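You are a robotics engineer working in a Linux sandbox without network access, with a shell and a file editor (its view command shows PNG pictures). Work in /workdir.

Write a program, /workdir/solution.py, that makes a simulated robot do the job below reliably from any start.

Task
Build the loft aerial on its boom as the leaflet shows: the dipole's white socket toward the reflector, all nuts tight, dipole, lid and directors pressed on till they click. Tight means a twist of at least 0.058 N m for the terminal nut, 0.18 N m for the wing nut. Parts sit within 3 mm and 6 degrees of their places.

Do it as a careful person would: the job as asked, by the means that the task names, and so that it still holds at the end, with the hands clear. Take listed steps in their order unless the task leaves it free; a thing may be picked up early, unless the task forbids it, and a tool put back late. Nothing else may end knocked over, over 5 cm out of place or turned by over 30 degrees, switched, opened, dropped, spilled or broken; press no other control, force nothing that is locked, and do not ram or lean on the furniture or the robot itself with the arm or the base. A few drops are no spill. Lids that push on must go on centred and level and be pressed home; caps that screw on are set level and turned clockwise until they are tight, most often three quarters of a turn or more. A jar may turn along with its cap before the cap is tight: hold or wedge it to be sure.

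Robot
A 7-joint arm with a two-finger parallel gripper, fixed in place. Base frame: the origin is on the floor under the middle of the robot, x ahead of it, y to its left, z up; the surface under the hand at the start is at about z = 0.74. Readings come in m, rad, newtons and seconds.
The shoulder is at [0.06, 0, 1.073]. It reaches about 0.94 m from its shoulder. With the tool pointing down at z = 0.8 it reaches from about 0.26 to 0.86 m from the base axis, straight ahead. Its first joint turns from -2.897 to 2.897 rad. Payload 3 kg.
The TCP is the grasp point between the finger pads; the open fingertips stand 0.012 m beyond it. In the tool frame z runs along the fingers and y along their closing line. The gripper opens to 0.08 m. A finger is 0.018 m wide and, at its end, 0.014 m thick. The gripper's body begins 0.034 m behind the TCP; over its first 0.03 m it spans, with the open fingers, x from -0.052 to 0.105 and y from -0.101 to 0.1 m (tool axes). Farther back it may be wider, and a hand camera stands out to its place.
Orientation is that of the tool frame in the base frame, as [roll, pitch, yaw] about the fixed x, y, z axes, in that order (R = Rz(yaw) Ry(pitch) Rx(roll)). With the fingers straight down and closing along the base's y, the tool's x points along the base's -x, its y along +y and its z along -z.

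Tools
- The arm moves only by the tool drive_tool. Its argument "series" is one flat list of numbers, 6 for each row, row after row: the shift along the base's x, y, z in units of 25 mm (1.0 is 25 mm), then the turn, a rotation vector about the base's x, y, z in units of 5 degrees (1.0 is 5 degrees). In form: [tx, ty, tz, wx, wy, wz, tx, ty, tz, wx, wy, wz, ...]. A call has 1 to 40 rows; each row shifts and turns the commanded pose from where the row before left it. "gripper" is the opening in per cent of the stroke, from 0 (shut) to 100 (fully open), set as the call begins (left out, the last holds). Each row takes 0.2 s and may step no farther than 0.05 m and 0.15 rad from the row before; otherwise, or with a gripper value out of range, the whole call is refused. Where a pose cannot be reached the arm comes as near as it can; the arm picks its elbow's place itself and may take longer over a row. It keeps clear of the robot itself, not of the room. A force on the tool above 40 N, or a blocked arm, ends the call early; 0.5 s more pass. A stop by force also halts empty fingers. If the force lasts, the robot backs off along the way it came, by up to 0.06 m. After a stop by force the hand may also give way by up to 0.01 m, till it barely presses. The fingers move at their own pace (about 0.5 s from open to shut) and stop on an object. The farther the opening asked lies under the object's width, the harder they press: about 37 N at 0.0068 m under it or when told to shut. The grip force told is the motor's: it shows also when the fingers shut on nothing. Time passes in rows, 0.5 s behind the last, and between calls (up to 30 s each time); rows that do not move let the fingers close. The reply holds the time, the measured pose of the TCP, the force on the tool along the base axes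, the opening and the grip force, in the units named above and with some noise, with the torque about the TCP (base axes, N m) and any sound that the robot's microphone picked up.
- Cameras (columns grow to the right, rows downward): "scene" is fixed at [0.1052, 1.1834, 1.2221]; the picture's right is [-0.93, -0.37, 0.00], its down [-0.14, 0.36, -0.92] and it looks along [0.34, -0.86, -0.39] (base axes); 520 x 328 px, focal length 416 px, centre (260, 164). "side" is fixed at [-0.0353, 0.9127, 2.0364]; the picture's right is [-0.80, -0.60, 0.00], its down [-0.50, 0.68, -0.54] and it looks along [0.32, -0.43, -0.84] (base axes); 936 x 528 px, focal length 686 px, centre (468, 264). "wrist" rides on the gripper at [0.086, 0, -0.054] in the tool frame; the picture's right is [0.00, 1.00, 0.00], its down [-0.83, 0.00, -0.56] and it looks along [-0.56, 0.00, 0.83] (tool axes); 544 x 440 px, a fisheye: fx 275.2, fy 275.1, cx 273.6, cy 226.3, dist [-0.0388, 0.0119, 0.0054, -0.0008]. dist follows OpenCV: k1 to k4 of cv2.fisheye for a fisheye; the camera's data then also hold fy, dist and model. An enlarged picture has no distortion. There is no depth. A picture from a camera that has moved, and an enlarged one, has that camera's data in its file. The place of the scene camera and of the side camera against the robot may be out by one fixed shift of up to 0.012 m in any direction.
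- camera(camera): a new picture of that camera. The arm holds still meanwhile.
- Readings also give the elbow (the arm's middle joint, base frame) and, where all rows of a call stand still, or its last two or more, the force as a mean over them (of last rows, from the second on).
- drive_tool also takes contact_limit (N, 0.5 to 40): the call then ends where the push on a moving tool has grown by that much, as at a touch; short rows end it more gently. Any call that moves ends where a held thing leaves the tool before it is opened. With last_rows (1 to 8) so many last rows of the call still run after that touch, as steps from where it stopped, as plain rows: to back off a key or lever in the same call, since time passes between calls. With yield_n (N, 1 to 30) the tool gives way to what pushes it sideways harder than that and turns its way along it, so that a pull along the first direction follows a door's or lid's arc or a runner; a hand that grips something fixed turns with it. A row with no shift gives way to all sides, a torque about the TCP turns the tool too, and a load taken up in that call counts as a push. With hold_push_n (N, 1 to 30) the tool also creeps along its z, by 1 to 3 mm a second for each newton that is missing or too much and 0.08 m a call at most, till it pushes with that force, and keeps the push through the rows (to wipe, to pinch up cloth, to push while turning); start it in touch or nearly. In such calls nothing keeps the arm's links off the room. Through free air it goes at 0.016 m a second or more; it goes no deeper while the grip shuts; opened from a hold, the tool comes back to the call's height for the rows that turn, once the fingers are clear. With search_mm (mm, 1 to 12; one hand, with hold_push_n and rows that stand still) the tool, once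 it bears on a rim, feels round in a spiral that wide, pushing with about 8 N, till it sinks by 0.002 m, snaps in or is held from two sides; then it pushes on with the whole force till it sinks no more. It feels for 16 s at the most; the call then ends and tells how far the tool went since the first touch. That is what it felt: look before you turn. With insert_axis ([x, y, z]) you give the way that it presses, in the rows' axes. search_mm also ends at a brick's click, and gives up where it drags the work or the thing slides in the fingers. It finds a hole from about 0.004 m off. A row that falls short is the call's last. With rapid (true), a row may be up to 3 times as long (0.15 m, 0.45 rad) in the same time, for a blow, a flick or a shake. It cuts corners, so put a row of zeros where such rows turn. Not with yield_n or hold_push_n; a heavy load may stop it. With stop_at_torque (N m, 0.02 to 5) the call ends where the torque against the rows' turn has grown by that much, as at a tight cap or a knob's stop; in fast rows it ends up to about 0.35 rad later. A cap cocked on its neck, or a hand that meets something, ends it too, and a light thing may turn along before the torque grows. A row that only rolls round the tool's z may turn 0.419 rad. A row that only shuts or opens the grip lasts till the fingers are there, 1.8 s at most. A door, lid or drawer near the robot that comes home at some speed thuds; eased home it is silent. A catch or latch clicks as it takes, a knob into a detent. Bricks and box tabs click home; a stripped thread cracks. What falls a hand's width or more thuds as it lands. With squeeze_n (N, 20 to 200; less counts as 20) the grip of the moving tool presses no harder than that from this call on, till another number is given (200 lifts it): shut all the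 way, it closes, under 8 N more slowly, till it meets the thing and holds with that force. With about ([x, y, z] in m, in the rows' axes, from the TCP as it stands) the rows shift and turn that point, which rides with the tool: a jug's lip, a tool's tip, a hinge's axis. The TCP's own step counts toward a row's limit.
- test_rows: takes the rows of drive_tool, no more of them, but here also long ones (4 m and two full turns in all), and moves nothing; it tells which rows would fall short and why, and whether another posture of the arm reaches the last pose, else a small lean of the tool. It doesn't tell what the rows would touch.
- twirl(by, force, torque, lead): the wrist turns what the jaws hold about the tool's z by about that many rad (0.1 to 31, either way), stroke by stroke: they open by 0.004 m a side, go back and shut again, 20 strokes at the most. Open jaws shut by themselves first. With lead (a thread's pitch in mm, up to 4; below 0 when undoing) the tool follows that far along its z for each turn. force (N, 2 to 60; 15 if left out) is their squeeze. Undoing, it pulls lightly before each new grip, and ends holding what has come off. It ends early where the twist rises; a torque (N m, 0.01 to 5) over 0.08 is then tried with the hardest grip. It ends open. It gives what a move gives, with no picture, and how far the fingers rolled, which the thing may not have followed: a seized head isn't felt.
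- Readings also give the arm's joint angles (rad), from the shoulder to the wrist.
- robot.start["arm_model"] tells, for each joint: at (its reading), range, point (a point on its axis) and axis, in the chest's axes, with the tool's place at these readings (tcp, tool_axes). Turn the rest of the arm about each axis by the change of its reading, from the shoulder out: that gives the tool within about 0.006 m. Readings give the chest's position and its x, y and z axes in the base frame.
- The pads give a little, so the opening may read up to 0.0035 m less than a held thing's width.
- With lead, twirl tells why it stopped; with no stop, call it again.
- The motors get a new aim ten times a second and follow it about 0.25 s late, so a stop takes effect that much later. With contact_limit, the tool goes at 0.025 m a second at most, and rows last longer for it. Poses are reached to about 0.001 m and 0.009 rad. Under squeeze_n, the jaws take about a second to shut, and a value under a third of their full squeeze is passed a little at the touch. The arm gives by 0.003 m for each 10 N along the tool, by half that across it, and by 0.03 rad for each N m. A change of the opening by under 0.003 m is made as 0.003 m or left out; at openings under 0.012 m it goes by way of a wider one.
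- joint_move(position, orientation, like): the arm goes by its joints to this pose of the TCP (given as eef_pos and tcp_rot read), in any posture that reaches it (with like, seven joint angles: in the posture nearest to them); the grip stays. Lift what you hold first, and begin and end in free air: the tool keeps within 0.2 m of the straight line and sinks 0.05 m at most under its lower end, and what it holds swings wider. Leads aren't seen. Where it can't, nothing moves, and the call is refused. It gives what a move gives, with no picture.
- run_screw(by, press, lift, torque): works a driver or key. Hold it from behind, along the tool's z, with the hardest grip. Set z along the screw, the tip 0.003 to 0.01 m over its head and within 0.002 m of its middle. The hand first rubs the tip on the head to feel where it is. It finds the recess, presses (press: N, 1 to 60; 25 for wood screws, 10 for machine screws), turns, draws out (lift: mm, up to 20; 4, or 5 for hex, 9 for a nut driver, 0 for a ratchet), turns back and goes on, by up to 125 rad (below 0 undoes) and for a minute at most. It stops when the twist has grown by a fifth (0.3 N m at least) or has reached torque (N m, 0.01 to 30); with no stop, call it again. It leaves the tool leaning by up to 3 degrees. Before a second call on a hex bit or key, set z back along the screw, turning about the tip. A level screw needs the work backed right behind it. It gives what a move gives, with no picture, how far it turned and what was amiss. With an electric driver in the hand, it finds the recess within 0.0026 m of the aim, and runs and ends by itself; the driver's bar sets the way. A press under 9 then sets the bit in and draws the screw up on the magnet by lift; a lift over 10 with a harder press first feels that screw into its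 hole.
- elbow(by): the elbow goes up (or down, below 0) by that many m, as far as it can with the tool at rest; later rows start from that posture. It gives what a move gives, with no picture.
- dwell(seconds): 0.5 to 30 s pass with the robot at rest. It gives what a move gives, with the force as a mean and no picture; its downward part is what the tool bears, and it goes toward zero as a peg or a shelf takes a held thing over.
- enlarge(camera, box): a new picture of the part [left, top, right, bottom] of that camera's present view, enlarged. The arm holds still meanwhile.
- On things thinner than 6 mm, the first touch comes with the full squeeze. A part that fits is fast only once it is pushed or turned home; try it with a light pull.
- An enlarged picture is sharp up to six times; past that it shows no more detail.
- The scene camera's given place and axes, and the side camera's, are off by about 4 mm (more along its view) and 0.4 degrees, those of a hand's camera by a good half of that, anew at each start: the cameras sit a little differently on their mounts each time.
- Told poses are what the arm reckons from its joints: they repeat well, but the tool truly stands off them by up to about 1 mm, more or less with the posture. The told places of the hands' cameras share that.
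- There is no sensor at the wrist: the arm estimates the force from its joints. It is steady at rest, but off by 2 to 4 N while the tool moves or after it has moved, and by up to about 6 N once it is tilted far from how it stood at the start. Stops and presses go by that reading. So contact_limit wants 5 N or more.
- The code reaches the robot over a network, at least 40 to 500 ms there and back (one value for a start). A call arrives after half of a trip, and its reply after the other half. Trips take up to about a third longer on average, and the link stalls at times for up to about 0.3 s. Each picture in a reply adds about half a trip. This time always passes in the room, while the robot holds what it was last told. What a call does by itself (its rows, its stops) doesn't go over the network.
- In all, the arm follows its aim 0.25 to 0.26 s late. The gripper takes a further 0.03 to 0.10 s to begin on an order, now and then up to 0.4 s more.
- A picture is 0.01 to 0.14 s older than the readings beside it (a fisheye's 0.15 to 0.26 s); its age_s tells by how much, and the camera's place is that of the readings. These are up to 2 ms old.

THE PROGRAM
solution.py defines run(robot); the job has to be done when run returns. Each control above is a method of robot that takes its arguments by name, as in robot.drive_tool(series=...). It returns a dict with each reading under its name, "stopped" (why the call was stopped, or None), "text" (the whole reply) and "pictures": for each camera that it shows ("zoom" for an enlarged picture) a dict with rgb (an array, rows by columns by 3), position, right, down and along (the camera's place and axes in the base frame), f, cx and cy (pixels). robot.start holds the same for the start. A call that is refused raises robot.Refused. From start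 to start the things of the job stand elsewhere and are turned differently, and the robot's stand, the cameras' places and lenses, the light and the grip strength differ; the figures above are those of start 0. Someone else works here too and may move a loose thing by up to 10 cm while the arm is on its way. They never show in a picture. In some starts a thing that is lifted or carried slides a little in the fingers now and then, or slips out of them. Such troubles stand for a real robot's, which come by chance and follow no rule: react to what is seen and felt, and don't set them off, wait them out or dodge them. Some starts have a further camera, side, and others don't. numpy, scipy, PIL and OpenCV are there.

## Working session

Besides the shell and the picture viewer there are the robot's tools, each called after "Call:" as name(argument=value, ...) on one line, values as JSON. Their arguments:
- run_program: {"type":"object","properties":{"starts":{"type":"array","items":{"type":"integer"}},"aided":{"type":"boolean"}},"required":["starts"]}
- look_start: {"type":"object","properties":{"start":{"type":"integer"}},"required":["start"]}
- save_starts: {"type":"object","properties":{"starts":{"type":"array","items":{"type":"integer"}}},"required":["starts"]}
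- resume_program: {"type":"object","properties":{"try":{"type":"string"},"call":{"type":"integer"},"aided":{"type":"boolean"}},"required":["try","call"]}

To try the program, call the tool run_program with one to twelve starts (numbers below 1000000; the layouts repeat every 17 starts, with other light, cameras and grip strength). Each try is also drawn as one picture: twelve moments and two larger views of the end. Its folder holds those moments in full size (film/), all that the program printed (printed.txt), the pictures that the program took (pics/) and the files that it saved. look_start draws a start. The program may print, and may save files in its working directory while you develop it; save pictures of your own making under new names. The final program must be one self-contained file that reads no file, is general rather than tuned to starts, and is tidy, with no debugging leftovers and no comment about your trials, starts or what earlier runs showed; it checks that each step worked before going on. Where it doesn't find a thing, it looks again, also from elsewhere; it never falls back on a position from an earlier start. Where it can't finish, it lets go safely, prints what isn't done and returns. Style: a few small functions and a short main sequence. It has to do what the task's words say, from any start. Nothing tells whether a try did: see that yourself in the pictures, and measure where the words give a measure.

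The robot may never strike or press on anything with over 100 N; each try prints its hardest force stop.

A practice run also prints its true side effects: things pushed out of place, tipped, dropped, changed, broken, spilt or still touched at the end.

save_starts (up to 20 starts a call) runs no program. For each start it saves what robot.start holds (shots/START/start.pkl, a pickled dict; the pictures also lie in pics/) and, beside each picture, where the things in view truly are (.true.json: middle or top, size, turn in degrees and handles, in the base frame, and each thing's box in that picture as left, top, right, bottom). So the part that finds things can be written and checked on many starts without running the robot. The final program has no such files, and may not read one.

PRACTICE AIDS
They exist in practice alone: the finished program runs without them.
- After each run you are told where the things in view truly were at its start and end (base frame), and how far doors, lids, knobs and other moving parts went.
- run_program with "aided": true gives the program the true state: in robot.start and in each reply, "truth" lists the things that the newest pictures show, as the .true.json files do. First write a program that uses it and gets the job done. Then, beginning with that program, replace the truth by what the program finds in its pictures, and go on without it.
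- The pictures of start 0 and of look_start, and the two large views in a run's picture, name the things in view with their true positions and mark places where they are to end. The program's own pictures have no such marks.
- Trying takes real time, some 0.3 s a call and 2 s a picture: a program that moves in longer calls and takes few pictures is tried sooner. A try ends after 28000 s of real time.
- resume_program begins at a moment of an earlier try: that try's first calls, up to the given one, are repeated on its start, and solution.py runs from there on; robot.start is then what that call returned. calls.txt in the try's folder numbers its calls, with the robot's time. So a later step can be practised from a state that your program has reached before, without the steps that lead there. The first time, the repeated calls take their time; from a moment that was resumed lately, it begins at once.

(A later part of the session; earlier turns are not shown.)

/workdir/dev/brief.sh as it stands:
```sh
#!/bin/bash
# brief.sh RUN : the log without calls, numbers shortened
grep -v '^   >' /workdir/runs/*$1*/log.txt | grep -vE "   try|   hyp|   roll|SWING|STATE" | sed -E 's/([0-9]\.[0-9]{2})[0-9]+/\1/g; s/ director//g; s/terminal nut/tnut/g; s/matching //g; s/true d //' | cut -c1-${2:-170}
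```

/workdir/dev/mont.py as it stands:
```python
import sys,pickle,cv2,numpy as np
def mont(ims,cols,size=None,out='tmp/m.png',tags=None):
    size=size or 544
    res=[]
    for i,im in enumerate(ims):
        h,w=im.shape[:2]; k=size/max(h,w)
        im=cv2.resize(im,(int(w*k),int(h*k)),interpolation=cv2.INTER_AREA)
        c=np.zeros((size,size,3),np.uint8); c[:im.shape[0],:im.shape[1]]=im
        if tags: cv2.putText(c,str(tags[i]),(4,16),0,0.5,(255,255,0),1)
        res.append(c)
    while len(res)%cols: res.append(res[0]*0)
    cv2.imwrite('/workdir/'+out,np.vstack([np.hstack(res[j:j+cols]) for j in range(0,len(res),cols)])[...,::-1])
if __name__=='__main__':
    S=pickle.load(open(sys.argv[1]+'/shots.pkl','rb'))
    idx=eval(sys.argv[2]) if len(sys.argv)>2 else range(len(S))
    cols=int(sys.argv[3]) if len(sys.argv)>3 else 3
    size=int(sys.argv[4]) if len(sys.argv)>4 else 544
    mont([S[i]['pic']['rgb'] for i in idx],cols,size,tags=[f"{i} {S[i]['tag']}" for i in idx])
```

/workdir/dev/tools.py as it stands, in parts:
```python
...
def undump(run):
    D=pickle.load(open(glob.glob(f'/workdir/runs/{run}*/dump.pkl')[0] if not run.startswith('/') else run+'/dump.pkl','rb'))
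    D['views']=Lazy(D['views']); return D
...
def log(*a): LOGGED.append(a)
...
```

Call:
run_program(starts=[208,209,211,212,213,214,215,216,217,218,219,220], aided=true)

```text
start 208: the program ran to its end; ended at 3482 s after 2022 calls; force stops 0; side effects: ae wing on the floor; picture: runs/029_start208/film.png
truly, at the start (base frame, m): matching board middle [0.407, 0.51, 0.747], turned -69.0 degrees; reflector screen middle [-0.04, 0.802, 0.785], turned 144.0 degrees; long director middle [0.596, 0.267, 0.754], turned 69.0 degrees; long director middle [0.471, 0.132, 0.75], turned -135.0 degrees; medium director middle [0.315, 0.267, 0.75], turned 37.0 degrees; medium director middle [0.567, 0.174, 0.75], turned 50.0 degrees; short director middle [0.43, 0.328, 0.754], turned 77.0 degrees; short director middle [0.677, 0.495, 0.75], turned -153.0 degrees; short director middle [0.351, 0.544, 0.75], turned 132.0 degrees; folded dipole middle [0.267, 0.691, 0.758], turned -125.0 degrees; terminal nut middle [0.202, 0.382, 0.747], turned -176.0 degrees; terminal nut middle [0.25, 0.527, 0.747], turned 94.0 degrees; junction lid middle [0.282, 0.411, 0.755], turned -154.0 degrees; wing nut middle [0.021, 0.587, 0.747], turned -161.0 degrees
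truly, at the end (base frame, m): matching board middle [0.407, 0.51, 0.747], turned -69.0 degrees; reflector screen middle [0.135, 0.672, 0.825], turned -45.0 degrees; long director middle [0.596, 0.267, 0.754], turned 69.0 degrees; long director middle [0.471, 0.132, 0.75], turned -135.0 degrees; medium director middle [0.315, 0.267, 0.75], turned 37.0 degrees; medium director middle [0.567, 0.174, 0.75], turned 50.0 degrees; short director middle [0.43, 0.328, 0.754], turned 77.0 degrees; short director middle [0.677, 0.495, 0.75], turned -153.0 degrees; short director middle [0.655, 0.186, 0.75], turned 72.0 degrees; folded dipole middle [0.583, 0.401, 0.758], turned -125.0 degrees; terminal nut middle [0.202, 0.382, 0.747], turned -176.0 degrees; terminal nut middle [0.25, 0.527, 0.747], turned 94.0 degrees; junction lid middle [0.583, 0.09, 0.755], turned 46.0 degrees; wing nut middle [-0.757, 0.23, 0.009], turned 84.0 degrees; aerial leaflet middle [0.491, 0.775, 0.873], turned -57.0 degrees
Starting again: the hand was stopped on its way.
Starting again: the terminal nut is not where it was.
Starting again: the terminal nut is not where it was.
Starting again: the hand cannot get at the terminal nut.
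Starting again: the terminal nut is not where it was.
Starting again: the terminal nut is not where it was.
Starting again: the hand cannot get at the terminal nut.
Starting again: the grip on the wing nut missed.
Starting again: the wing nut was not found.
Starting again: the wing nut was not found.
Starting again: the wing nut was not found.
Starting again: the wing nut was not found.
Starting again: the wing nut was not found.
Starting again: the wing nut was not found.
Starting again: the wing nut was not found.
Starting again: the wing nut was not found.
Starting again: the wing nut was not found.
Starting again: the wing nut was not found.
Starting again: the wing nut was not found.
Starting again: the wing nut was not found.
Stopped: the wing nut could not be mounted. Not mounted: wing nut, dipole, matching board, terminal nut, terminal nut, lid, red director, red director, yellow director, yellow director, blue director, blue director, blue director.

start 209: the program ran to its end; ended at 841 s after 414 calls; force stops 0; side effects: none; picture: runs/029_start209/film.png
truly, at the start (base frame, m): matching board middle [0.331, 0.56, 0.747], turned -15.0 degrees; reflector screen middle [-0.025, 0.671, 0.785], turned 47.0 degrees; long director middle [0.571, 0.115, 0.75], turned 55.0 degrees; long director middle [0.746, 0.324, 0.75], turned 178.0 degrees; medium director middle [0.485, 0.066, 0.754], turned 51.0 degrees; medium director middle [0.621, 0.247, 0.754], turned 29.0 degrees; short director middle [0.468, 0.24, 0.75], turned -44.0 degrees; short director middle [0.622, 0.413, 0.75], turned -26.0 degrees; short director middle [0.367, 0.304, 0.75], turned -74.0 degrees; folded dipole middle [0.174, 0.778, 0.758], turned -61.0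 degrees; terminal nut middle [0.258, 0.338, 0.747], turned 103.0 degrees; terminal nut middle [0.372, 0.463, 0.747], turned -131.0 degrees; junction lid middle [0.315, 0.424, 0.755], turned -125.0 degrees; wing nut middle [0.109, 0.539, 0.747], turned 69.0 degrees
truly, at the end (base frame, m): matching board middle [0.362, 0.221, 0.747], turned -70.0 degrees; reflector screen middle [0.171, 0.635, 0.825], turned -45.0 degrees; long director middle [0.571, 0.115, 0.75], turned 55.0 degrees; long director middle [0.746, 0.324, 0.75], turned 178.0 degrees; medium director middle [0.485, 0.066, 0.754], turned 51.0 degrees; medium director middle [0.621, 0.247, 0.754], turned 29.0 degrees; short director middle [0.468, 0.24, 0.75], turned -44.0 degrees; short director middle [0.622, 0.413, 0.75], turned -26.0 degrees; short director middle [0.367, 0.304, 0.75], turned -74.0 degrees; folded dipole middle [0.068, 0.774, 0.758], turned -100.0 degrees; terminal nut middle [0.258, 0.338, 0.747], turned 103.0 degrees; terminal nut middle [0.372, 0.463, 0.747], turned -131.0 degrees; junction lid middle [0.195, 0.392, 0.755], turned -25.0 degrees; wing nut middle [-0.102, 0.661, 0.746], turned -92.0 degrees; fuse carton middle [-0.247, 0.834, 0.751], turned -42.0 degrees; capacitor carton middle [-0.192, 0.885, 0.755], turned -42.0 degrees
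Starting again: the hand was stopped on its way.
Starting again: the grip on the wing nut missed.
Starting again: the wing nut is not where it was.
Starting again: the wing nut is not where it was.
Starting again: the wing nut is not where it was.
Starting again: the wing nut is not where it was.
Starting again: the wing nut is not where it was.
Starting again: the wing nut is not where it was.
Starting again: the wing nut is not where it was.
Starting again: the wing nut is not where it was.
Stopped: the wing nut could not be mounted. Not mounted: wing nut, dipole, matching board, terminal nut, terminal nut, lid, red director, red director, yellow director, yellow director, blue director, blue director, blue director.

start 211: the program ran to its end; ended at 3715 s after 1856 calls; force stops 0; side effects: none; picture: runs/029_start211/film.png
truly, at the start (base frame, m): matching board middle [0.442, 0.209, 0.747], turned -156.0 degrees; reflector screen middle [0.271, 0.706, 0.785], turned -21.0 degrees; long director middle [0.556, 0.015, 0.75], turned -140.0 degrees; long director middle [0.664, 0.224, 0.75], turned -131.0 degrees; medium director middle [0.593, -0.105, 0.75], turned 41.0 degrees; medium director middle [0.755, 0.004, 0.75], turned 33.0 degrees; short director middle [0.71, -0.053, 0.75], turned -144.0 degrees; short director middle [0.813, 0.035, 0.75], turned 46.0 degrees; short director middle [0.541, 0.174, 0.75], turned -39.0 degrees; folded dipole middle [0.268, 0.481, 0.758], turned 130.0 degrees; terminal nut middle [0.821, 0.157, 0.747], turned 109.0 degrees; terminal nut middle [0.581, 0.316, 0.747], turned -81.0 degrees; junction lid middle [0.463, 0.325, 0.755], turned -85.0 degrees; wing nut middle [0.449, 0.041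, 0.747], turned 159.0 degrees
truly, at the end (base frame, m): matching board middle [0.394, 0.152, 0.747], turned 84.0 degrees; reflector screen middle [0.312, 0.423, 0.825], turned -45.0 degrees; long director middle [0.556, 0.015, 0.75], turned -140.0 degrees; long director middle [0.664, 0.224, 0.75], turned -131.0 degrees; medium director middle [0.593, -0.105, 0.75], turned 41.0 degrees; medium director middle [0.755, 0.004, 0.75], turned 33.0 degrees; short director middle [0.71, -0.053, 0.75], turned -144.0 degrees; short director middle [0.813, 0.035, 0.75], turned 46.0 degrees; short director middle [0.646, -0.074, 0.75], turned 41.0 degrees; folded dipole middle [0.167, 0.49, 0.758], turned 111.0 degrees; terminal nut middle [0.821, 0.157, 0.747], turned 109.0 degrees; terminal nut middle [0.581, 0.316, 0.747], turned -81.0 degrees; junction lid middle [0.345, 0.619, 0.755], turned -138.0 degrees; wing nut middle [0.322, 0.414, 0.838], turned 128.0 degrees; aerial leaflet middle [0.711, 0.422, 0.873], turned -45.0 degrees
Starting again: the reflector does not go over its stud.
Starting again: the wing nut has shifted in the fingers.
Starting again: the wing nut missed its stud.
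Starting again: the wing nut was not found.
Starting again: the wing nut was not found.
Starting again: the wing nut was not found.
Starting again: the wing nut was not found.
Starting again: the wing nut was not found.
Starting again: the wing nut was not found.
Starting again: the wing nut was not found.
Starting again: the wing nut was not found.
Starting again: the wing nut was not found.
Starting again: the wing nut was not found.
Starting again: the wing nut was not found.
Stopped: the wing nut could not be mounted. Not mounted: wing nut, dipole, matching board, terminal nut, terminal nut, lid, red director, red director, yellow director, yellow director, blue director, blue director, blue director.

start 212: the program ran to its end; ended at 2275 s after 1054 calls; force stops 1, the hardest at 40 N; side effects: none; picture: runs/029_start212/film.png
truly, at the start (base frame, m): matching board middle [0.324, 0.602, 0.747], turned 74.0 degrees; reflector screen middle [-0.022, 0.831, 0.785], turned 154.0 degrees; long director middle [0.614, 0.141, 0.75], turned 165.0 degrees; long director middle [0.824, 0.354, 0.75], turned 115.0 degrees; medium director middle [0.456, 0.088, 0.75], turned 54.0 degrees; medium director middle [0.256, 0.446, 0.75], turned 9.0 degrees; short director middle [0.514, 0.221, 0.75], turned 139.0 degrees; short director middle [0.554, 0.384, 0.75], turned 151.0 degrees; short director middle [0.36, 0.283, 0.75], turned -155.0 degrees; folded dipole middle [0.051, 0.724, 0.758], turned 141.0 degrees; terminal nut middle [0.085, 0.506, 0.747], turned -14.0 degrees; terminal nut middle [0.488, 0.264, 0.747], turned 113.0 degrees; junction lid middle [0.214, 0.713, 0.755], turned 43.0 degrees; wing nut middle [0.094, 0.583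, 0.747], turned -84.0 degrees
truly, at the end (base frame, m): matching board middle [0.236, 0.569, 0.843], turned -45.0 degrees; reflector screen middle [0.171, 0.635, 0.825], turned -45.0 degrees; long director middle [0.315, 0.491, 0.823], turned 135.0 degrees; long director middle [0.279, 0.527, 0.823], turned 135.0 degrees; medium director middle [0.385, 0.421, 0.823], turned -45.0 degrees; medium director middle [0.35, 0.456, 0.823], turned -46.0 degrees; short director middle [0.421, 0.385, 0.823], turned 135.0 degrees; short director middle [0.456, 0.35, 0.823], turned -45.0 degrees; short director middle [0.491, 0.315, 0.823], turned 135.0 degrees; folded dipole middle [0.232, 0.574, 0.826], turned -45.0 degrees; terminal nut middle [0.223, 0.556, 0.847], turned -104.0 degrees; terminal nut middle [0.25, 0.583, 0.847], turned -27.0 degrees; junction lid middle [0.237, 0.569, 0.847], turned 135.0 degrees; wing nut middle [0.18, 0.626, 0.832], turned 111.0 degrees; aerial leaflet middle [0.55, 0.681, 0.873], turned -39.0 degrees
Starting again: the hand was stopped on its way.
Starting again: the fingers were stopped short of the blue director.
The aerial is built.

start 213: the program ran to its end; ended at 2176 s after 880 calls; force stops 0; side effects: none; picture: runs/029_start213/film.png
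truly, at the start (base frame, m): matching board middle [0.592, 0.094, 0.747], turned -68.0 degrees; reflector screen middle [0.474, 0.564, 0.785], turned -90.0 degrees; long director middle [0.516, -0.318, 0.75], turned -151.0 degrees; long director middle [0.657, -0.25, 0.75], turned -9.0 degrees; medium director middle [0.407, -0.268, 0.754], turned 6.0 degrees; medium director middle [0.592, -0.117, 0.75], turned -86.0 degrees; short director middle [0.59, -0.012, 0.75], turned 150.0 degrees; short director middle [0.608, -0.224, 0.754], turned 1.0 degrees; short director middle [0.409, -0.102, 0.75], turned -29.0 degrees; folded dipole middle [0.582, 0.383, 0.758], turned -161.0 degrees; terminal nut middle [0.442, 0.3, 0.747], turned 23.0 degrees; terminal nut middle [0.337, -0.079, 0.747], turned 84.0 degrees; junction lid middle [0.451, 0.097, 0.755], turned -108.0 degrees; wing nut middle [0.349, 0.25, 0.747], turned -9.0 degrees; aerial leaflet middle [0.784, 0.082, 0.873], turned -91.0 degrees
truly, at the end (base frame, m): matching board middle [0.521, 0.234, 0.843], turned -90.0 degrees; reflector screen middle [0.52, 0.328, 0.825], turned -90.0 degrees; long director middle [0.52, 0.175, 0.823], turned -91.0 degrees; long director middle [0.52, 0.125, 0.823], turned -90.0 degrees; medium director middle [0.52, 0.075, 0.823], turned 89.0 degrees; medium director middle [0.52, 0.025, 0.823], turned 90.0 degrees; short director middle [0.52, -0.125, 0.823], turned -90.0 degrees; short director middle [0.52, -0.025, 0.823], turned -90.0 degrees; short director middle [0.52, -0.075, 0.823], turned 90.0 degrees; folded dipole middle [0.52, 0.242, 0.826], turned -90.0 degrees; terminal nut middle [0.501, 0.235, 0.847], turned 24.0 degrees; terminal nut middle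 [0.539, 0.235, 0.847], turned -30.0 degrees; junction lid middle [0.52, 0.235, 0.847], turned 90.0 degrees; wing nut middle [0.52, 0.315, 0.832], turned -135.0 degrees; aerial leaflet middle [0.785, 0.082, 0.873], turned -91.0 degrees
Starting again: the red director is not where it was.
Starting again: the fingers were stopped short of the red director.
Starting again: the fingers were stopped short of the red director.
The aerial is built.

start 214: the program ran to its end; ended at 2554 s after 1012 calls; force stops 0; side effects: none; picture: runs/029_start214/film.png
truly, at the start (base frame, m): matching board middle [0.398, 0.57, 0.747], turned -17.0 degrees; reflector screen middle [-0.06, 0.82, 0.785], turned 115.0 degrees; long director middle [0.505, 0.169, 0.754], turned 25.0 degrees; long director middle [0.753, 0.382, 0.75], turned 149.0 degrees; medium director middle [0.452, 0.026, 0.75], turned -123.0 degrees; medium director middle [0.499, 0.281, 0.754], turned 46.0 degrees; short director middle [0.451, 0.464, 0.75], turned -40.0 degrees; short director middle [0.592, 0.265, 0.754], turned 43.0 degrees; short director middle [0.278, 0.253, 0.75], turned 102.0 degrees; folded dipole middle [0.052, 0.691, 0.758], turned 122.0 degrees; terminal nut middle [0.332, 0.145, 0.747], turned 129.0 degrees; terminal nut middle [0.291, 0.39, 0.747], turned 115.0 degrees; junction lid middle [0.266, 0.604, 0.755], turned 129.0 degrees; wing nut middle [0.249, 0.438, 0.747], turned 111.0 degrees; aerial leaflet middle [0.51, 0.684, 0.873], turned -43.0 degrees
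truly, at the end (base frame, m): matching board middle [0.166, 0.568, 0.843], turned 135.0 degrees; reflector screen middle [0.1, 0.635, 0.825], turned -45.0 degrees; long director middle [0.209, 0.527, 0.823], turned -45.0 degrees; long director middle [0.244, 0.491, 0.823], turned 135.0 degrees; medium director middle [0.315, 0.421, 0.823], turned 134.0 degrees; medium director middle [0.279, 0.456, 0.823], turned -45.0 degrees; short director middle [0.421, 0.315, 0.823], turned -45.0 degrees; short director middle [0.35, 0.385, 0.823], turned -45.0 degrees; short director middle [0.385, 0.35, 0.823], turned -45.0 degrees; folded dipole middle [0.161, 0.574, 0.826], turned -45.0 degrees; terminal nut middle [0.153, 0.556, 0.847], turned 136.0 degrees; terminal nut middle [0.18, 0.583, 0.847], turned -110.0 degrees; junction lid middle [0.166, 0.569, 0.847], turned 135.0 degrees; wing nut middle [0.11, 0.626, 0.832], turned 86.0 degrees; aerial leaflet middle [0.51, 0.684, 0.873], turned -43.0 degrees
Starting again: the terminal nut is not where it was.
Starting again: the terminal nut is not where it was.
Starting again: the grip on the wing nut missed.
Starting again: the hand was stopped on its way.
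Starting again: the hand was stopped on its way.
Starting again: the hand was stopped on its way.
Starting again: the hand was stopped on its way.
Starting again: the hand was stopped on its way.
Starting again: the hand cannot get at the terminal nut.
Starting again: the terminal nut is not where it was.
Starting again: the terminal nut is not where it was.
Starting again: the wing nut is not where it was.
Starting again: the wing nut is not where it was.
Starting again: the matching board is not where it was.
The aerial is built.

start 215: the program ran to its end; ended at 2134 s after 927 calls; force stops 0; side effects: none; picture: runs/029_start215/film.png
truly, at the start (base frame, m): matching board middle [0.382, -0.485, 0.747], turned 139.0 degrees; reflector screen middle [0.361, 0.279, 0.785], turned -134.0 degrees; long director middle [0.477, -0.572, 0.754], turned 4.0 degrees; long director middle [0.662, -0.618, 0.75], turned -93.0 degrees; medium director middle [0.302, -0.52, 0.754], turned -5.0 degrees; medium director middle [0.531, -0.506, 0.75], turned 180.0 degrees; short director middle [0.387, -0.625, 0.75], turned -140.0 degrees; short director middle [0.363, -0.303, 0.75], turned -66.0 degrees; short director middle [0.647, -0.4, 0.75], turned 118.0 degrees; folded dipole middle [0.495, -0.089, 0.758], turned 164.0 degrees; terminal nut middle [0.515, -0.259, 0.747], turned 132.0 degrees; terminal nut middle [0.402, -0.409, 0.747], turned -128.0 degrees; junction lid middle [0.605, -0.256, 0.755], turned -10.0 degrees; wing nut middle [0.335, 0.013, 0.747], turned -111.0 degrees
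truly, at the end (base frame, m): matching board middle [0.47, -0.065, 0.843], turned 90.0 degrees; reflector screen middle [0.47, 0.03, 0.825], turned -90.0 degrees; long director middle [0.47, -0.125, 0.823], turned -90.0 degrees; long director middle [0.47, -0.175, 0.823], turned -90.0 degrees; medium director middle [0.47, -0.225, 0.823], turned 90.0 degrees; medium director middle [0.47, -0.275, 0.823], turned 90.0 degrees; short director middle [0.47, -0.325, 0.823], turned -90.0 degrees; short director middle [0.47, -0.375, 0.823], turned 90.0 degrees; short director middle [0.47, -0.425, 0.823], turned 90.0 degrees; folded dipole middle [0.47, -0.058, 0.826], turned -90.0 degrees; terminal nut middle [0.489, -0.065, 0.847], turned 2.0 degrees; terminal nut middle [0.451, -0.065, 0.847], turned -10.0 degrees; junction lid middle [0.47, -0.065, 0.847], turned 90.0 degrees; wing nut middle [0.47, 0.015, 0.832], turned 56.0 degrees
Starting again: the hand was stopped on its way.
Starting again: the hand was stopped on its way.
Starting again: the grip on the wing nut missed.
Starting again: the grip on the wing nut missed.
Starting again: the wing nut is not where it was.
Starting again: the terminal nut is not where it was.
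The aerial is built.

start 216: the program ran to its end; ended at 431 s after 213 calls; force stops 0; side effects: none; picture: runs/029_start216/film.png
truly, at the start (base frame, m): matching board middle [0.463, 0.367, 0.747], turned -83.0 degrees; reflector screen middle [0.132, 0.756, 0.785], turned 149.0 degrees; long director middle [0.559, -0.088, 0.75], turned -136.0 degrees; long director middle [0.787, 0.227, 0.75], turned -13.0 degrees; medium director middle [0.593, 0.106, 0.75], turned -135.0 degrees; medium director middle [0.655, 0.117, 0.754], turned 51.0 degrees; short director middle [0.589, 0.322, 0.75], turned -82.0 degrees; short director middle [0.714, 0.137, 0.75], turned -140.0 degrees; short director middle [0.5, 0.08, 0.754], turned 36.0 degrees; folded dipole middle [0.165, 0.598, 0.758], turned -44.0 degrees; terminal nut middle [0.466, 0.039, 0.747], turned 59.0 degrees; terminal nut middle [0.393, 0.204, 0.747], turned -77.0 degrees; junction lid middle [0.182, 0.337, 0.755], turned 21.0 degrees; wing nut middle [0.319, 0.386, 0.747], turned -31.0 degrees; aerial leaflet middle [0.575, 0.614, 0.873], turned -40.0 degrees
truly, at the end (base frame, m): matching board middle [0.66, -0.06, 0.747], turned -63.0 degrees; reflector screen middle [0.241, 0.495, 0.825], turned -45.0 degrees; long director middle [0.559, -0.088, 0.75], turned -136.0 degrees; long director middle [0.787, 0.227, 0.75], turned -13.0 degrees; medium director middle [0.593, 0.106, 0.75], turned -135.0 degrees; medium director middle [0.655, 0.117, 0.754], turned 51.0 degrees; short director middle [0.589, 0.322, 0.75], turned -82.0 degrees; short director middle [0.714, 0.137, 0.75], turned -140.0 degrees; short director middle [0.5, 0.08, 0.754], turned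 36.0 degrees; folded dipole middle [0.165, 0.598, 0.758], turned -44.0 degrees; terminal nut middle [0.466, 0.039, 0.747], turned 59.0 degrees; terminal nut middle [0.393, 0.204, 0.747], turned -77.0 degrees; junction lid middle [-0.002, 0.519, 0.755], turned 14.0 degrees; wing nut middle [0.319, 0.386, 0.747], turned -31.0 degrees; aerial leaflet middle [0.575, 0.614, 0.873], turned -40.0 degrees
Starting again: the wing nut is not where it was.
Starting again: the wing nut is not where it was.
Starting again: the lid is not where it was.
Starting again: the hand cannot get at the wing nut.
Starting again: the hand cannot get at the wing nut.
Starting again: the hand cannot get at the wing nut.
Starting again: the hand cannot get at the wing nut.
Starting again: the hand cannot get at the wing nut.
Starting again: the hand cannot get at the wing nut.
Starting again: the hand cannot get at the wing nut.
Starting again: the hand cannot get at the wing nut.
Starting again: the hand cannot get at the wing nut.
Starting again: the hand cannot get at the wing nut.
Starting again: the hand cannot get at the wing nut.
Starting again: the hand cannot get at the wing nut.
Starting again: the hand cannot get at the wing nut.
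Stopped: the wing nut could not be mounted. Not mounted: wing nut, dipole, matching board, terminal nut, terminal nut, lid, red director, red director, yellow director, yellow director, blue director, blue director, blue director.

start 217: the program ran to its end; ended at 2214 s after 926 calls; force stops 0; side effects: none; picture: runs/029_start217/film.png
truly, at the start (base frame, m): matching board middle [0.64, 0.139, 0.747], turned -116.0 degrees; reflector screen middle [0.721, 0.631, 0.785], turned 112.0 degrees; long director middle [0.656, 0.012, 0.75], turned 34.0 degrees; long director middle [0.891, -0.323, 0.75], turned 162.0 degrees; medium director middle [0.553, -0.255, 0.75], turned -176.0 degrees; medium director middle [0.786, -0.307, 0.75], turned -157.0 degrees; short director middle [0.605, -0.19, 0.754], turned 0.0 degrees; short director middle [0.781, 0.118, 0.75], turned -158.0 degrees; short director middle [0.721, -0.12, 0.75], turned -106.0 degrees; folded dipole middle [0.715, 0.447, 0.758], turned 81.0 degrees; terminal nut middle [0.818, 0.244, 0.747], turned -174.0 degrees; terminal nut middle [0.674, -0.234, 0.747], turned -171.0 degrees; junction lid middle [0.611, 0.252, 0.755], turned 147.0 degrees; wing nut middle [0.536, 0.28, 0.747], turned -10.0 degrees
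truly, at the end (base frame, m): matching board middle [0.72, 0.285, 0.843], turned 90.0 degrees; reflector screen middle [0.72, 0.379, 0.825], turned -90.0 degrees; long director middle [0.72, 0.225, 0.823], turned -90.0 degrees; long director middle [0.72, 0.175, 0.823], turned -90.0 degrees; medium director middle [0.72, 0.125, 0.823], turned 89.0 degrees; medium director middle [0.72, 0.075, 0.823], turned 89.0 degrees; short director middle [0.72, -0.025, 0.823], turned -90.0 degrees; short director middle [0.72, 0.025, 0.823], turned 90.0 degrees; short director middle [0.72, -0.075, 0.823], turned -90.0 degrees; folded dipole middle [0.72, 0.292, 0.826], turned -90.0 degrees; terminal nut middle [0.701, 0.285, 0.847], turned -157.0 degrees; junction lid middle [0.72, 0.285, 0.847], turned 90.0 degrees; wing nut middle [0.72, 0.365, 0.832], turned -133.0 degrees; aerial leaflet middle [0.997, 0.045, 0.873], turned -101.0 degrees
Starting again: the fingers were stopped short of the blue director.
Starting again: the fingers were stopped short of the blue director.
Starting again: the hand was stopped on its way.
The aerial is built.

start 218: the program ran to its end; ended at 962 s after 481 calls; force stops 0; side effects: none; picture: runs/029_start218/film.png
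truly, at the start (base frame, m): matching board middle [0.236, 0.313, 0.747], turned 111.0 degrees; reflector screen middle [0.097, 0.819, 0.785], turned 140.0 degrees; long director middle [0.541, 0.189, 0.75], turned -170.0 degrees; long director middle [0.737, 0.386, 0.75], turned -82.0 degrees; medium director middle [0.477, 0.088, 0.75], turned 55.0 degrees; medium director middle [0.517, 0.356, 0.75], turned 40.0 degrees; short director middle [0.381, 0.29, 0.75], turned -145.0 degrees; short director middle [0.632, 0.238, 0.75], turned -130.0 degrees; short director middle [0.631, 0.435, 0.75], turned -50.0 degrees; folded dipole middle [0.389, 0.605, 0.758], turned 52.0 degrees; terminal nut middle [0.312, 0.359, 0.747], turned -59.0 degrees; terminal nut middle [0.368, 0.227, 0.747], turned -41.0 degrees; junction lid middle [0.188, 0.438, 0.755], turned -132.0 degrees; wing nut middle [0.296, 0.47, 0.747], turned 89.0 degrees
truly, at the end (base frame, m): matching board middle [0.236, 0.313, 0.747], turned 111.0 degrees; reflector screen middle [0.17, 0.636, 0.825], turned -45.0 degrees; long director middle [0.541, 0.189, 0.75], turned -170.0 degrees; long director middle [0.737, 0.386, 0.75], turned -82.0 degrees; medium director middle [0.477, 0.088, 0.75], turned 55.0 degrees; medium director middle [0.517, 0.356, 0.75], turned 40.0 degrees; short director middle [0.381, 0.29, 0.75], turned -145.0 degrees; short director middle [0.632, 0.238, 0.75], turned -130.0 degrees; short director middle [0.631, 0.435, 0.75], turned -50.0 degrees; folded dipole middle [0.492, 0.521, 0.758], turned 31.0 degrees; terminal nut middle [0.462, 0.181, 0.747], turned -99.0 degrees; terminal nut middle [0.368, 0.227, 0.747], turned -41.0 degrees; junction lid middle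 [-0.046, 0.632, 0.755], turned -152.0 degrees; wing nut middle [0.298, 0.462, 0.747], turned 79.0 degrees; aerial leaflet middle [0.543, 0.725, 0.873], turned -41.0 degrees
Starting again: the wing nut is not where it was.
Starting again: the wing nut is not where it was.
Starting again: the grip on the wing nut missed.
Starting again: the grip on the wing nut missed.
Stopped: the wing nut could not be mounted. Not mounted: wing nut, dipole, matching board, terminal nut, terminal nut, lid, red director, red director, yellow director, yellow director, blue director, blue director, blue director.

start 219: the program ran to its end; ended at 2217 s after 955 calls; force stops 1, the hardest at 40 N; side effects: none; picture: runs/029_start219/film.png
truly, at the start (base frame, m): matching board middle [0.66, 0.248, 0.747], turned -177.0 degrees; reflector screen middle [0.496, 0.706, 0.785], turned -79.0 degrees; long director middle [0.541, -0.131, 0.754], turned -5.0 degrees; long director middle [0.879, -0.109, 0.75], turned -159.0 degrees; medium director middle [0.408, -0.118, 0.75], turned 11.0 degrees; medium director middle [0.749, -0.192, 0.75], turned -147.0 degrees; short director middle [0.481, -0.087, 0.75], turned 175.0 degrees; short director middle [0.734, -0.024, 0.754], turned -1.0 degrees; short director middle [0.645, 0.06, 0.75], turned 127.0 degrees; folded dipole middle [0.667, 0.491, 0.758], turned 147.0 degrees; terminal nut middle [0.492, 0.035, 0.747], turned 96.0 degrees; terminal nut middle [0.598, -0.109, 0.747], turned 160.0 degrees; junction lid middle [0.527, 0.178, 0.755], turned 22.0 degrees; wing nut middle [0.437, 0.398, 0.747], turned -22.0 degrees
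truly, at the end (base frame, m): matching board middle [0.57, 0.384, 0.843], turned -90.0 degrees; reflector screen middle [0.57, 0.478, 0.825], turned -90.0 degrees; long director middle [0.57, 0.275, 0.823], turned -90.0 degrees; long director middle [0.57, 0.325, 0.823], turned -90.0 degrees; medium director middle [0.57, 0.225, 0.823], turned -90.0 degrees; medium director middle [0.57, 0.175, 0.823], turned 90.0 degrees; short director middle [0.57, 0.125, 0.823], turned 90.0 degrees; short director middle [0.57, 0.025, 0.824], turned -92.0 degrees; short director middle [0.57, 0.075, 0.823], turned -90.0 degrees; folded dipole middle [0.57, 0.392, 0.826], turned -90.0 degrees; terminal nut middle [0.589, 0.385, 0.847], turned -150.0 degrees; terminal nut middle [0.551, 0.385, 0.847], turned 5.0 degrees; junction lid middle [0.57, 0.385, 0.847], turned 89.0 degrees; wing nut middle [0.57, 0.465, 0.832], turned 13.0 degrees
Starting again: the grip on the wing nut missed.
Starting again: the fingers were stopped short of the blue director.
Starting again: the fingers were stopped short of the blue director.
The aerial is built.

start 220: the program ran to its end; ended at 1925 s after 834 calls; force stops 0; side effects: none; picture: runs/029_start220/film.png
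truly, at the start (base frame, m): matching board middle [0.469, 0.365, 0.747], turned 56.0 degrees; reflector screen middle [0.451, 0.73, 0.785], turned 94.0 degrees; long director middle [0.396, -0.098, 0.754], turned -10.0 degrees; long director middle [0.65, -0.082, 0.75], turned -80.0 degrees; medium director middle [0.466, -0.183, 0.75], turned -175.0 degrees; medium director middle [0.489, 0.046, 0.75], turned -174.0 degrees; short director middle [0.354, 0.295, 0.75], turned 109.0 degrees; short director middle [0.57, 0.12, 0.75], turned -7.0 degrees; short director middle [0.285, -0.133, 0.75], turned -96.0 degrees; folded dipole middle [0.469, 0.591, 0.758], turned -85.0 degrees; terminal nut middle [0.276, 0.037, 0.747], turned -79.0 degrees; terminal nut middle [0.368, 0.16, 0.747], turned 170.0 degrees; junction lid middle [0.476, 0.277, 0.755], turned -74.0 degrees; wing nut middle [0.252, 0.385, 0.747], turned 32.0 degrees
truly, at the end (base frame, m): matching board middle [0.421, 0.386, 0.843], turned 90.0 degrees; reflector screen middle [0.42, 0.478, 0.825], turned -90.0 degrees; long director middle [0.42, 0.325, 0.823], turned -90.0 degrees; long director middle [0.42, 0.275, 0.823], turned 90.0 degrees; medium director middle [0.42, 0.175, 0.823], turned -90.0 degrees; medium director middle [0.42, 0.225, 0.823], turned 90.0 degrees; short director middle [0.42, 0.125, 0.823], turned 90.0 degrees; short director middle [0.42, 0.025, 0.823], turned 90.0 degrees; short director middle [0.42, 0.075, 0.823], turned -90.0 degrees; folded dipole middle [0.42, 0.392, 0.826], turned -90.0 degrees; terminal nut middle [0.401, 0.385, 0.847], turned 148.0 degrees; terminal nut middle [0.439, 0.385, 0.847], turned 55.0 degrees; junction lid middle [0.42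, 0.385, 0.847], turned -90.0 degrees; wing nut middle [0.42, 0.465, 0.832], turned -113.0 degrees; aerial leaflet middle [0.734, 0.291, 0.873], turned -93.0 degrees
The aerial is built.
```

```bash
cd /workdir; for s in 209 218 216; do echo == $s; dev/brief.sh 029_start$s 140 | grep -E "wing|^standoff|^gripped|^down" | grep -B0 -A3 "PREP wing" | grep -v "^--" | head -22; done
```

```text
== 209
PREP wing nut hold 1 twist 21.30 margin 0.00 lean 16.0 16.0 to [0.06, -0.13] tilt [90.0, 90.0]
standoff 16 0.91 [-0.40, -0.04, 0.0] 0.28 [[0.4, 0.5, 0.2] tilt 90 yaw 69.0 vs 68.3]
gripped 31.5 34.2 [0.12, 0.00, 0.53]
down [-0.65, 0.11, 0.83]
PREP wing nut hold 1 twist 0 margin 0.00 lean 0.0 0.0 to [-0.17, -0.14] tilt [90.0, 90.0]
standoff 28 0.90 [0.11, 0.13, 0.0] 1.27 [[1.1, -0.4, 0.2] tilt 90 yaw 49.0 vs 48.4]
gripped 31.3 34.2 [-0.27, -0.35, 0.05]
found wing nut 0.66 0.99 0.97 [[0.4, -0.6, 0.2] tilt 90 yaw -37.0 vs 145.8]
PREP wing nut hold 2 twist 0 margin 0.00 lean 0.0 0.0 to [-0.22, -0.18] tilt [90.0, 90.0]
standoff 31 0.89 [-0.30, -0.53, 0.0] 0.28 [[0.8, -0.5, 0.2] tilt 90 yaw -37.0 vs 143.0]
gripped 13.6 13.3 [0.11, -0.30, -0.14]
down [-0.44, -0.16, 0.15]
PREP wing nut hold 1 twist 0 margin 0.00 lean -52.0 34.0 to [-0.24, -0.17] tilt [90.0, 0.0]
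standoff 33 0.93 [2.33, -0.24, 0.0] 1.69 [[2.0, 0.2, 0.2] tilt 90 yaw -67.0 vs 113.1]
gripped 7.4 34.2 [2.11, 2.88, 4.02]
TROUBLE the grip on the wing nut missed
PREP wing nut hold 1 twist 0 margin 0.00 lean 30.0 -52.0 to [-0.20, -0.17] tilt [90.0, 0.0]
standoff 36 0.39 [-0.36, 1.40, 0.0] 2.35 [[-1.4, 1.6, 1.2] tilt 121 yaw -94.0 vs 81.0]
TROUBLE the wing nut is not where it was
found wing nut 0.71 0.99 0.82 [[-0.3, -0.4, 1.2] tilt 121 yaw -94.0 vs 85.6]
PREP wing nut hold 1 twist 0 margin 0.00 lean 30.0 -52.0 to [-0.22, -0.17] tilt [90.0, 0.0]
standoff 39 0.38 [1.31, 2.60, 0.0] 3.84 [[-0.3, 1.5, 1.2] tilt 121 yaw -94.0 vs 82.7]
== 218
PREP wing nut hold 1 twist 46.04 margin 0.00 lean -18.0 -18.0 to [-0.25, -0.14] tilt [90.0, 90.0]
standoff 16 0.0 [0.0, 0.0, 0.0] 0.0 [[-1.3, 0.0, 0.3] tilt 90 yaw 89.0 vs 89.0]
TROUBLE the wing nut is not where it was
found wing nut 0.73 0.99 1.0 [[-0.0, 0.6, 0.3] tilt 90 yaw 89.0 vs 85.8]
PREP wing nut hold 1 twist 45.97 margin 0.00 lean -18.0 -18.0 to [-0.25, -0.14] tilt [90.0, 90.0]
standoff 19 0.0 [0.0, 0.0, 0.0] 0.0 [[-1.0, -0.4, 0.3] tilt 90 yaw 89.0 vs 89.1]
TROUBLE the wing nut is not where it was
found wing nut 0.71 0.99 0.94 [[-0.1, 0.3, 0.3] tilt 90 yaw 89.0 vs 89.6]
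PREP wing nut hold 1 twist 46.19 margin 0.00 lean -30.0 -30.0 to [-0.23, -0.14] tilt [90.0, 90.0]
standoff 22 0.87 [-0.71, -0.46, 0.0] 0.73 [[-1.9, -0.6, 0.3] tilt 90 yaw 89.0 vs 89.6]
gripped 10.7 34.2 [-0.00, -0.08, 0.20]
TROUBLE the grip on the wing nut missed
PREP wing nut hold 1 twist 40.94 margin 0.00 lean -40.0 -40.0 to [0.10, -0.13] tilt [90.0, 90.0]
standoff 35 0.92 [-0.02, -0.41, 0.0] 0.09 [[-2.5, -0.1, 0.3] tilt 90 yaw 79.0 vs 79.2]
gripped 28.1 34.2 [-0.05, 0.10, -0.27]
TROUBLE the grip on the wing nut missed
== 216
PREP wing nut hold 1 twist -14.33 margin 0.00 lean -18.0 -18.0 to [0.16, 0.14] tilt [90.0, 90.0]
standoff 16 0.0 [0.0, 0.0, 0.0] 0.0 [[0.3, -0.7, 0.4] tilt 90 yaw -31.0 vs -30.6]
TROUBLE the wing nut is not where it was
found wing nut 0.55 0.99 0.97 [[-1.5, -0.7, 0.4] tilt 90 yaw -31.0 vs -30.1]
PREP wing nut hold 1 twist -13.76 margin 0.00 lean -18.0 -18.0 to [-0.14, -0.16] tilt [90.0, 90.0]
standoff 19 0.0 [0.0, 0.0, 0.0] 0.0 [[-1.0, 0.8, 0.4] tilt 90 yaw -31.0 vs -31.2]
TROUBLE the wing nut is not where it was
found wing nut 0.54 0.99 0.97 [[-1.2, -0.9, 0.4] tilt 90 yaw -31.0 vs -30.7]
```

```bash
cd /workdir && grep -h -B2 "TROUBLE.*is not where" runs/029_start*/log.txt | grep -c standoff; python3 - <<'EOF'
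exec(open('/workdir/dev/tools.py').read())
ims=[];tags=[]
for f in sorted(glob.glob('runs/029_start*/log.txt')):
    L=open(f).read().split('\n'); D=None; n=0
    for i,l in enumerate(L):
        if 'TROUBLE' in l and 'is not where' in l:
            so=next(x for x in L[i::-1] if x.startswith('standoff')); pr=next(x for x in L[i::-1] if x.startswith('PREP') or x.startswith('MOUNT'))
            key=pr.split('lean')[-1][:6]+pr[:12]
            if D and key==lastkey: continue
            lastkey=key
            D=D or undump(f.split('/')[1]); j=int(so.split()[1]); v=D['views'][j]
            ims.append((255*(v.rgb/255.)**0.7).astype('u1')); tags.append(f"{f[14:17]} v{j} {so.split()[2][:4]} L{round(np.degrees(np.arcsin(-v.tool[2,0])))}")
mont(ims[:20],5,250,tags=tags)
EOF
```

```text
27
```

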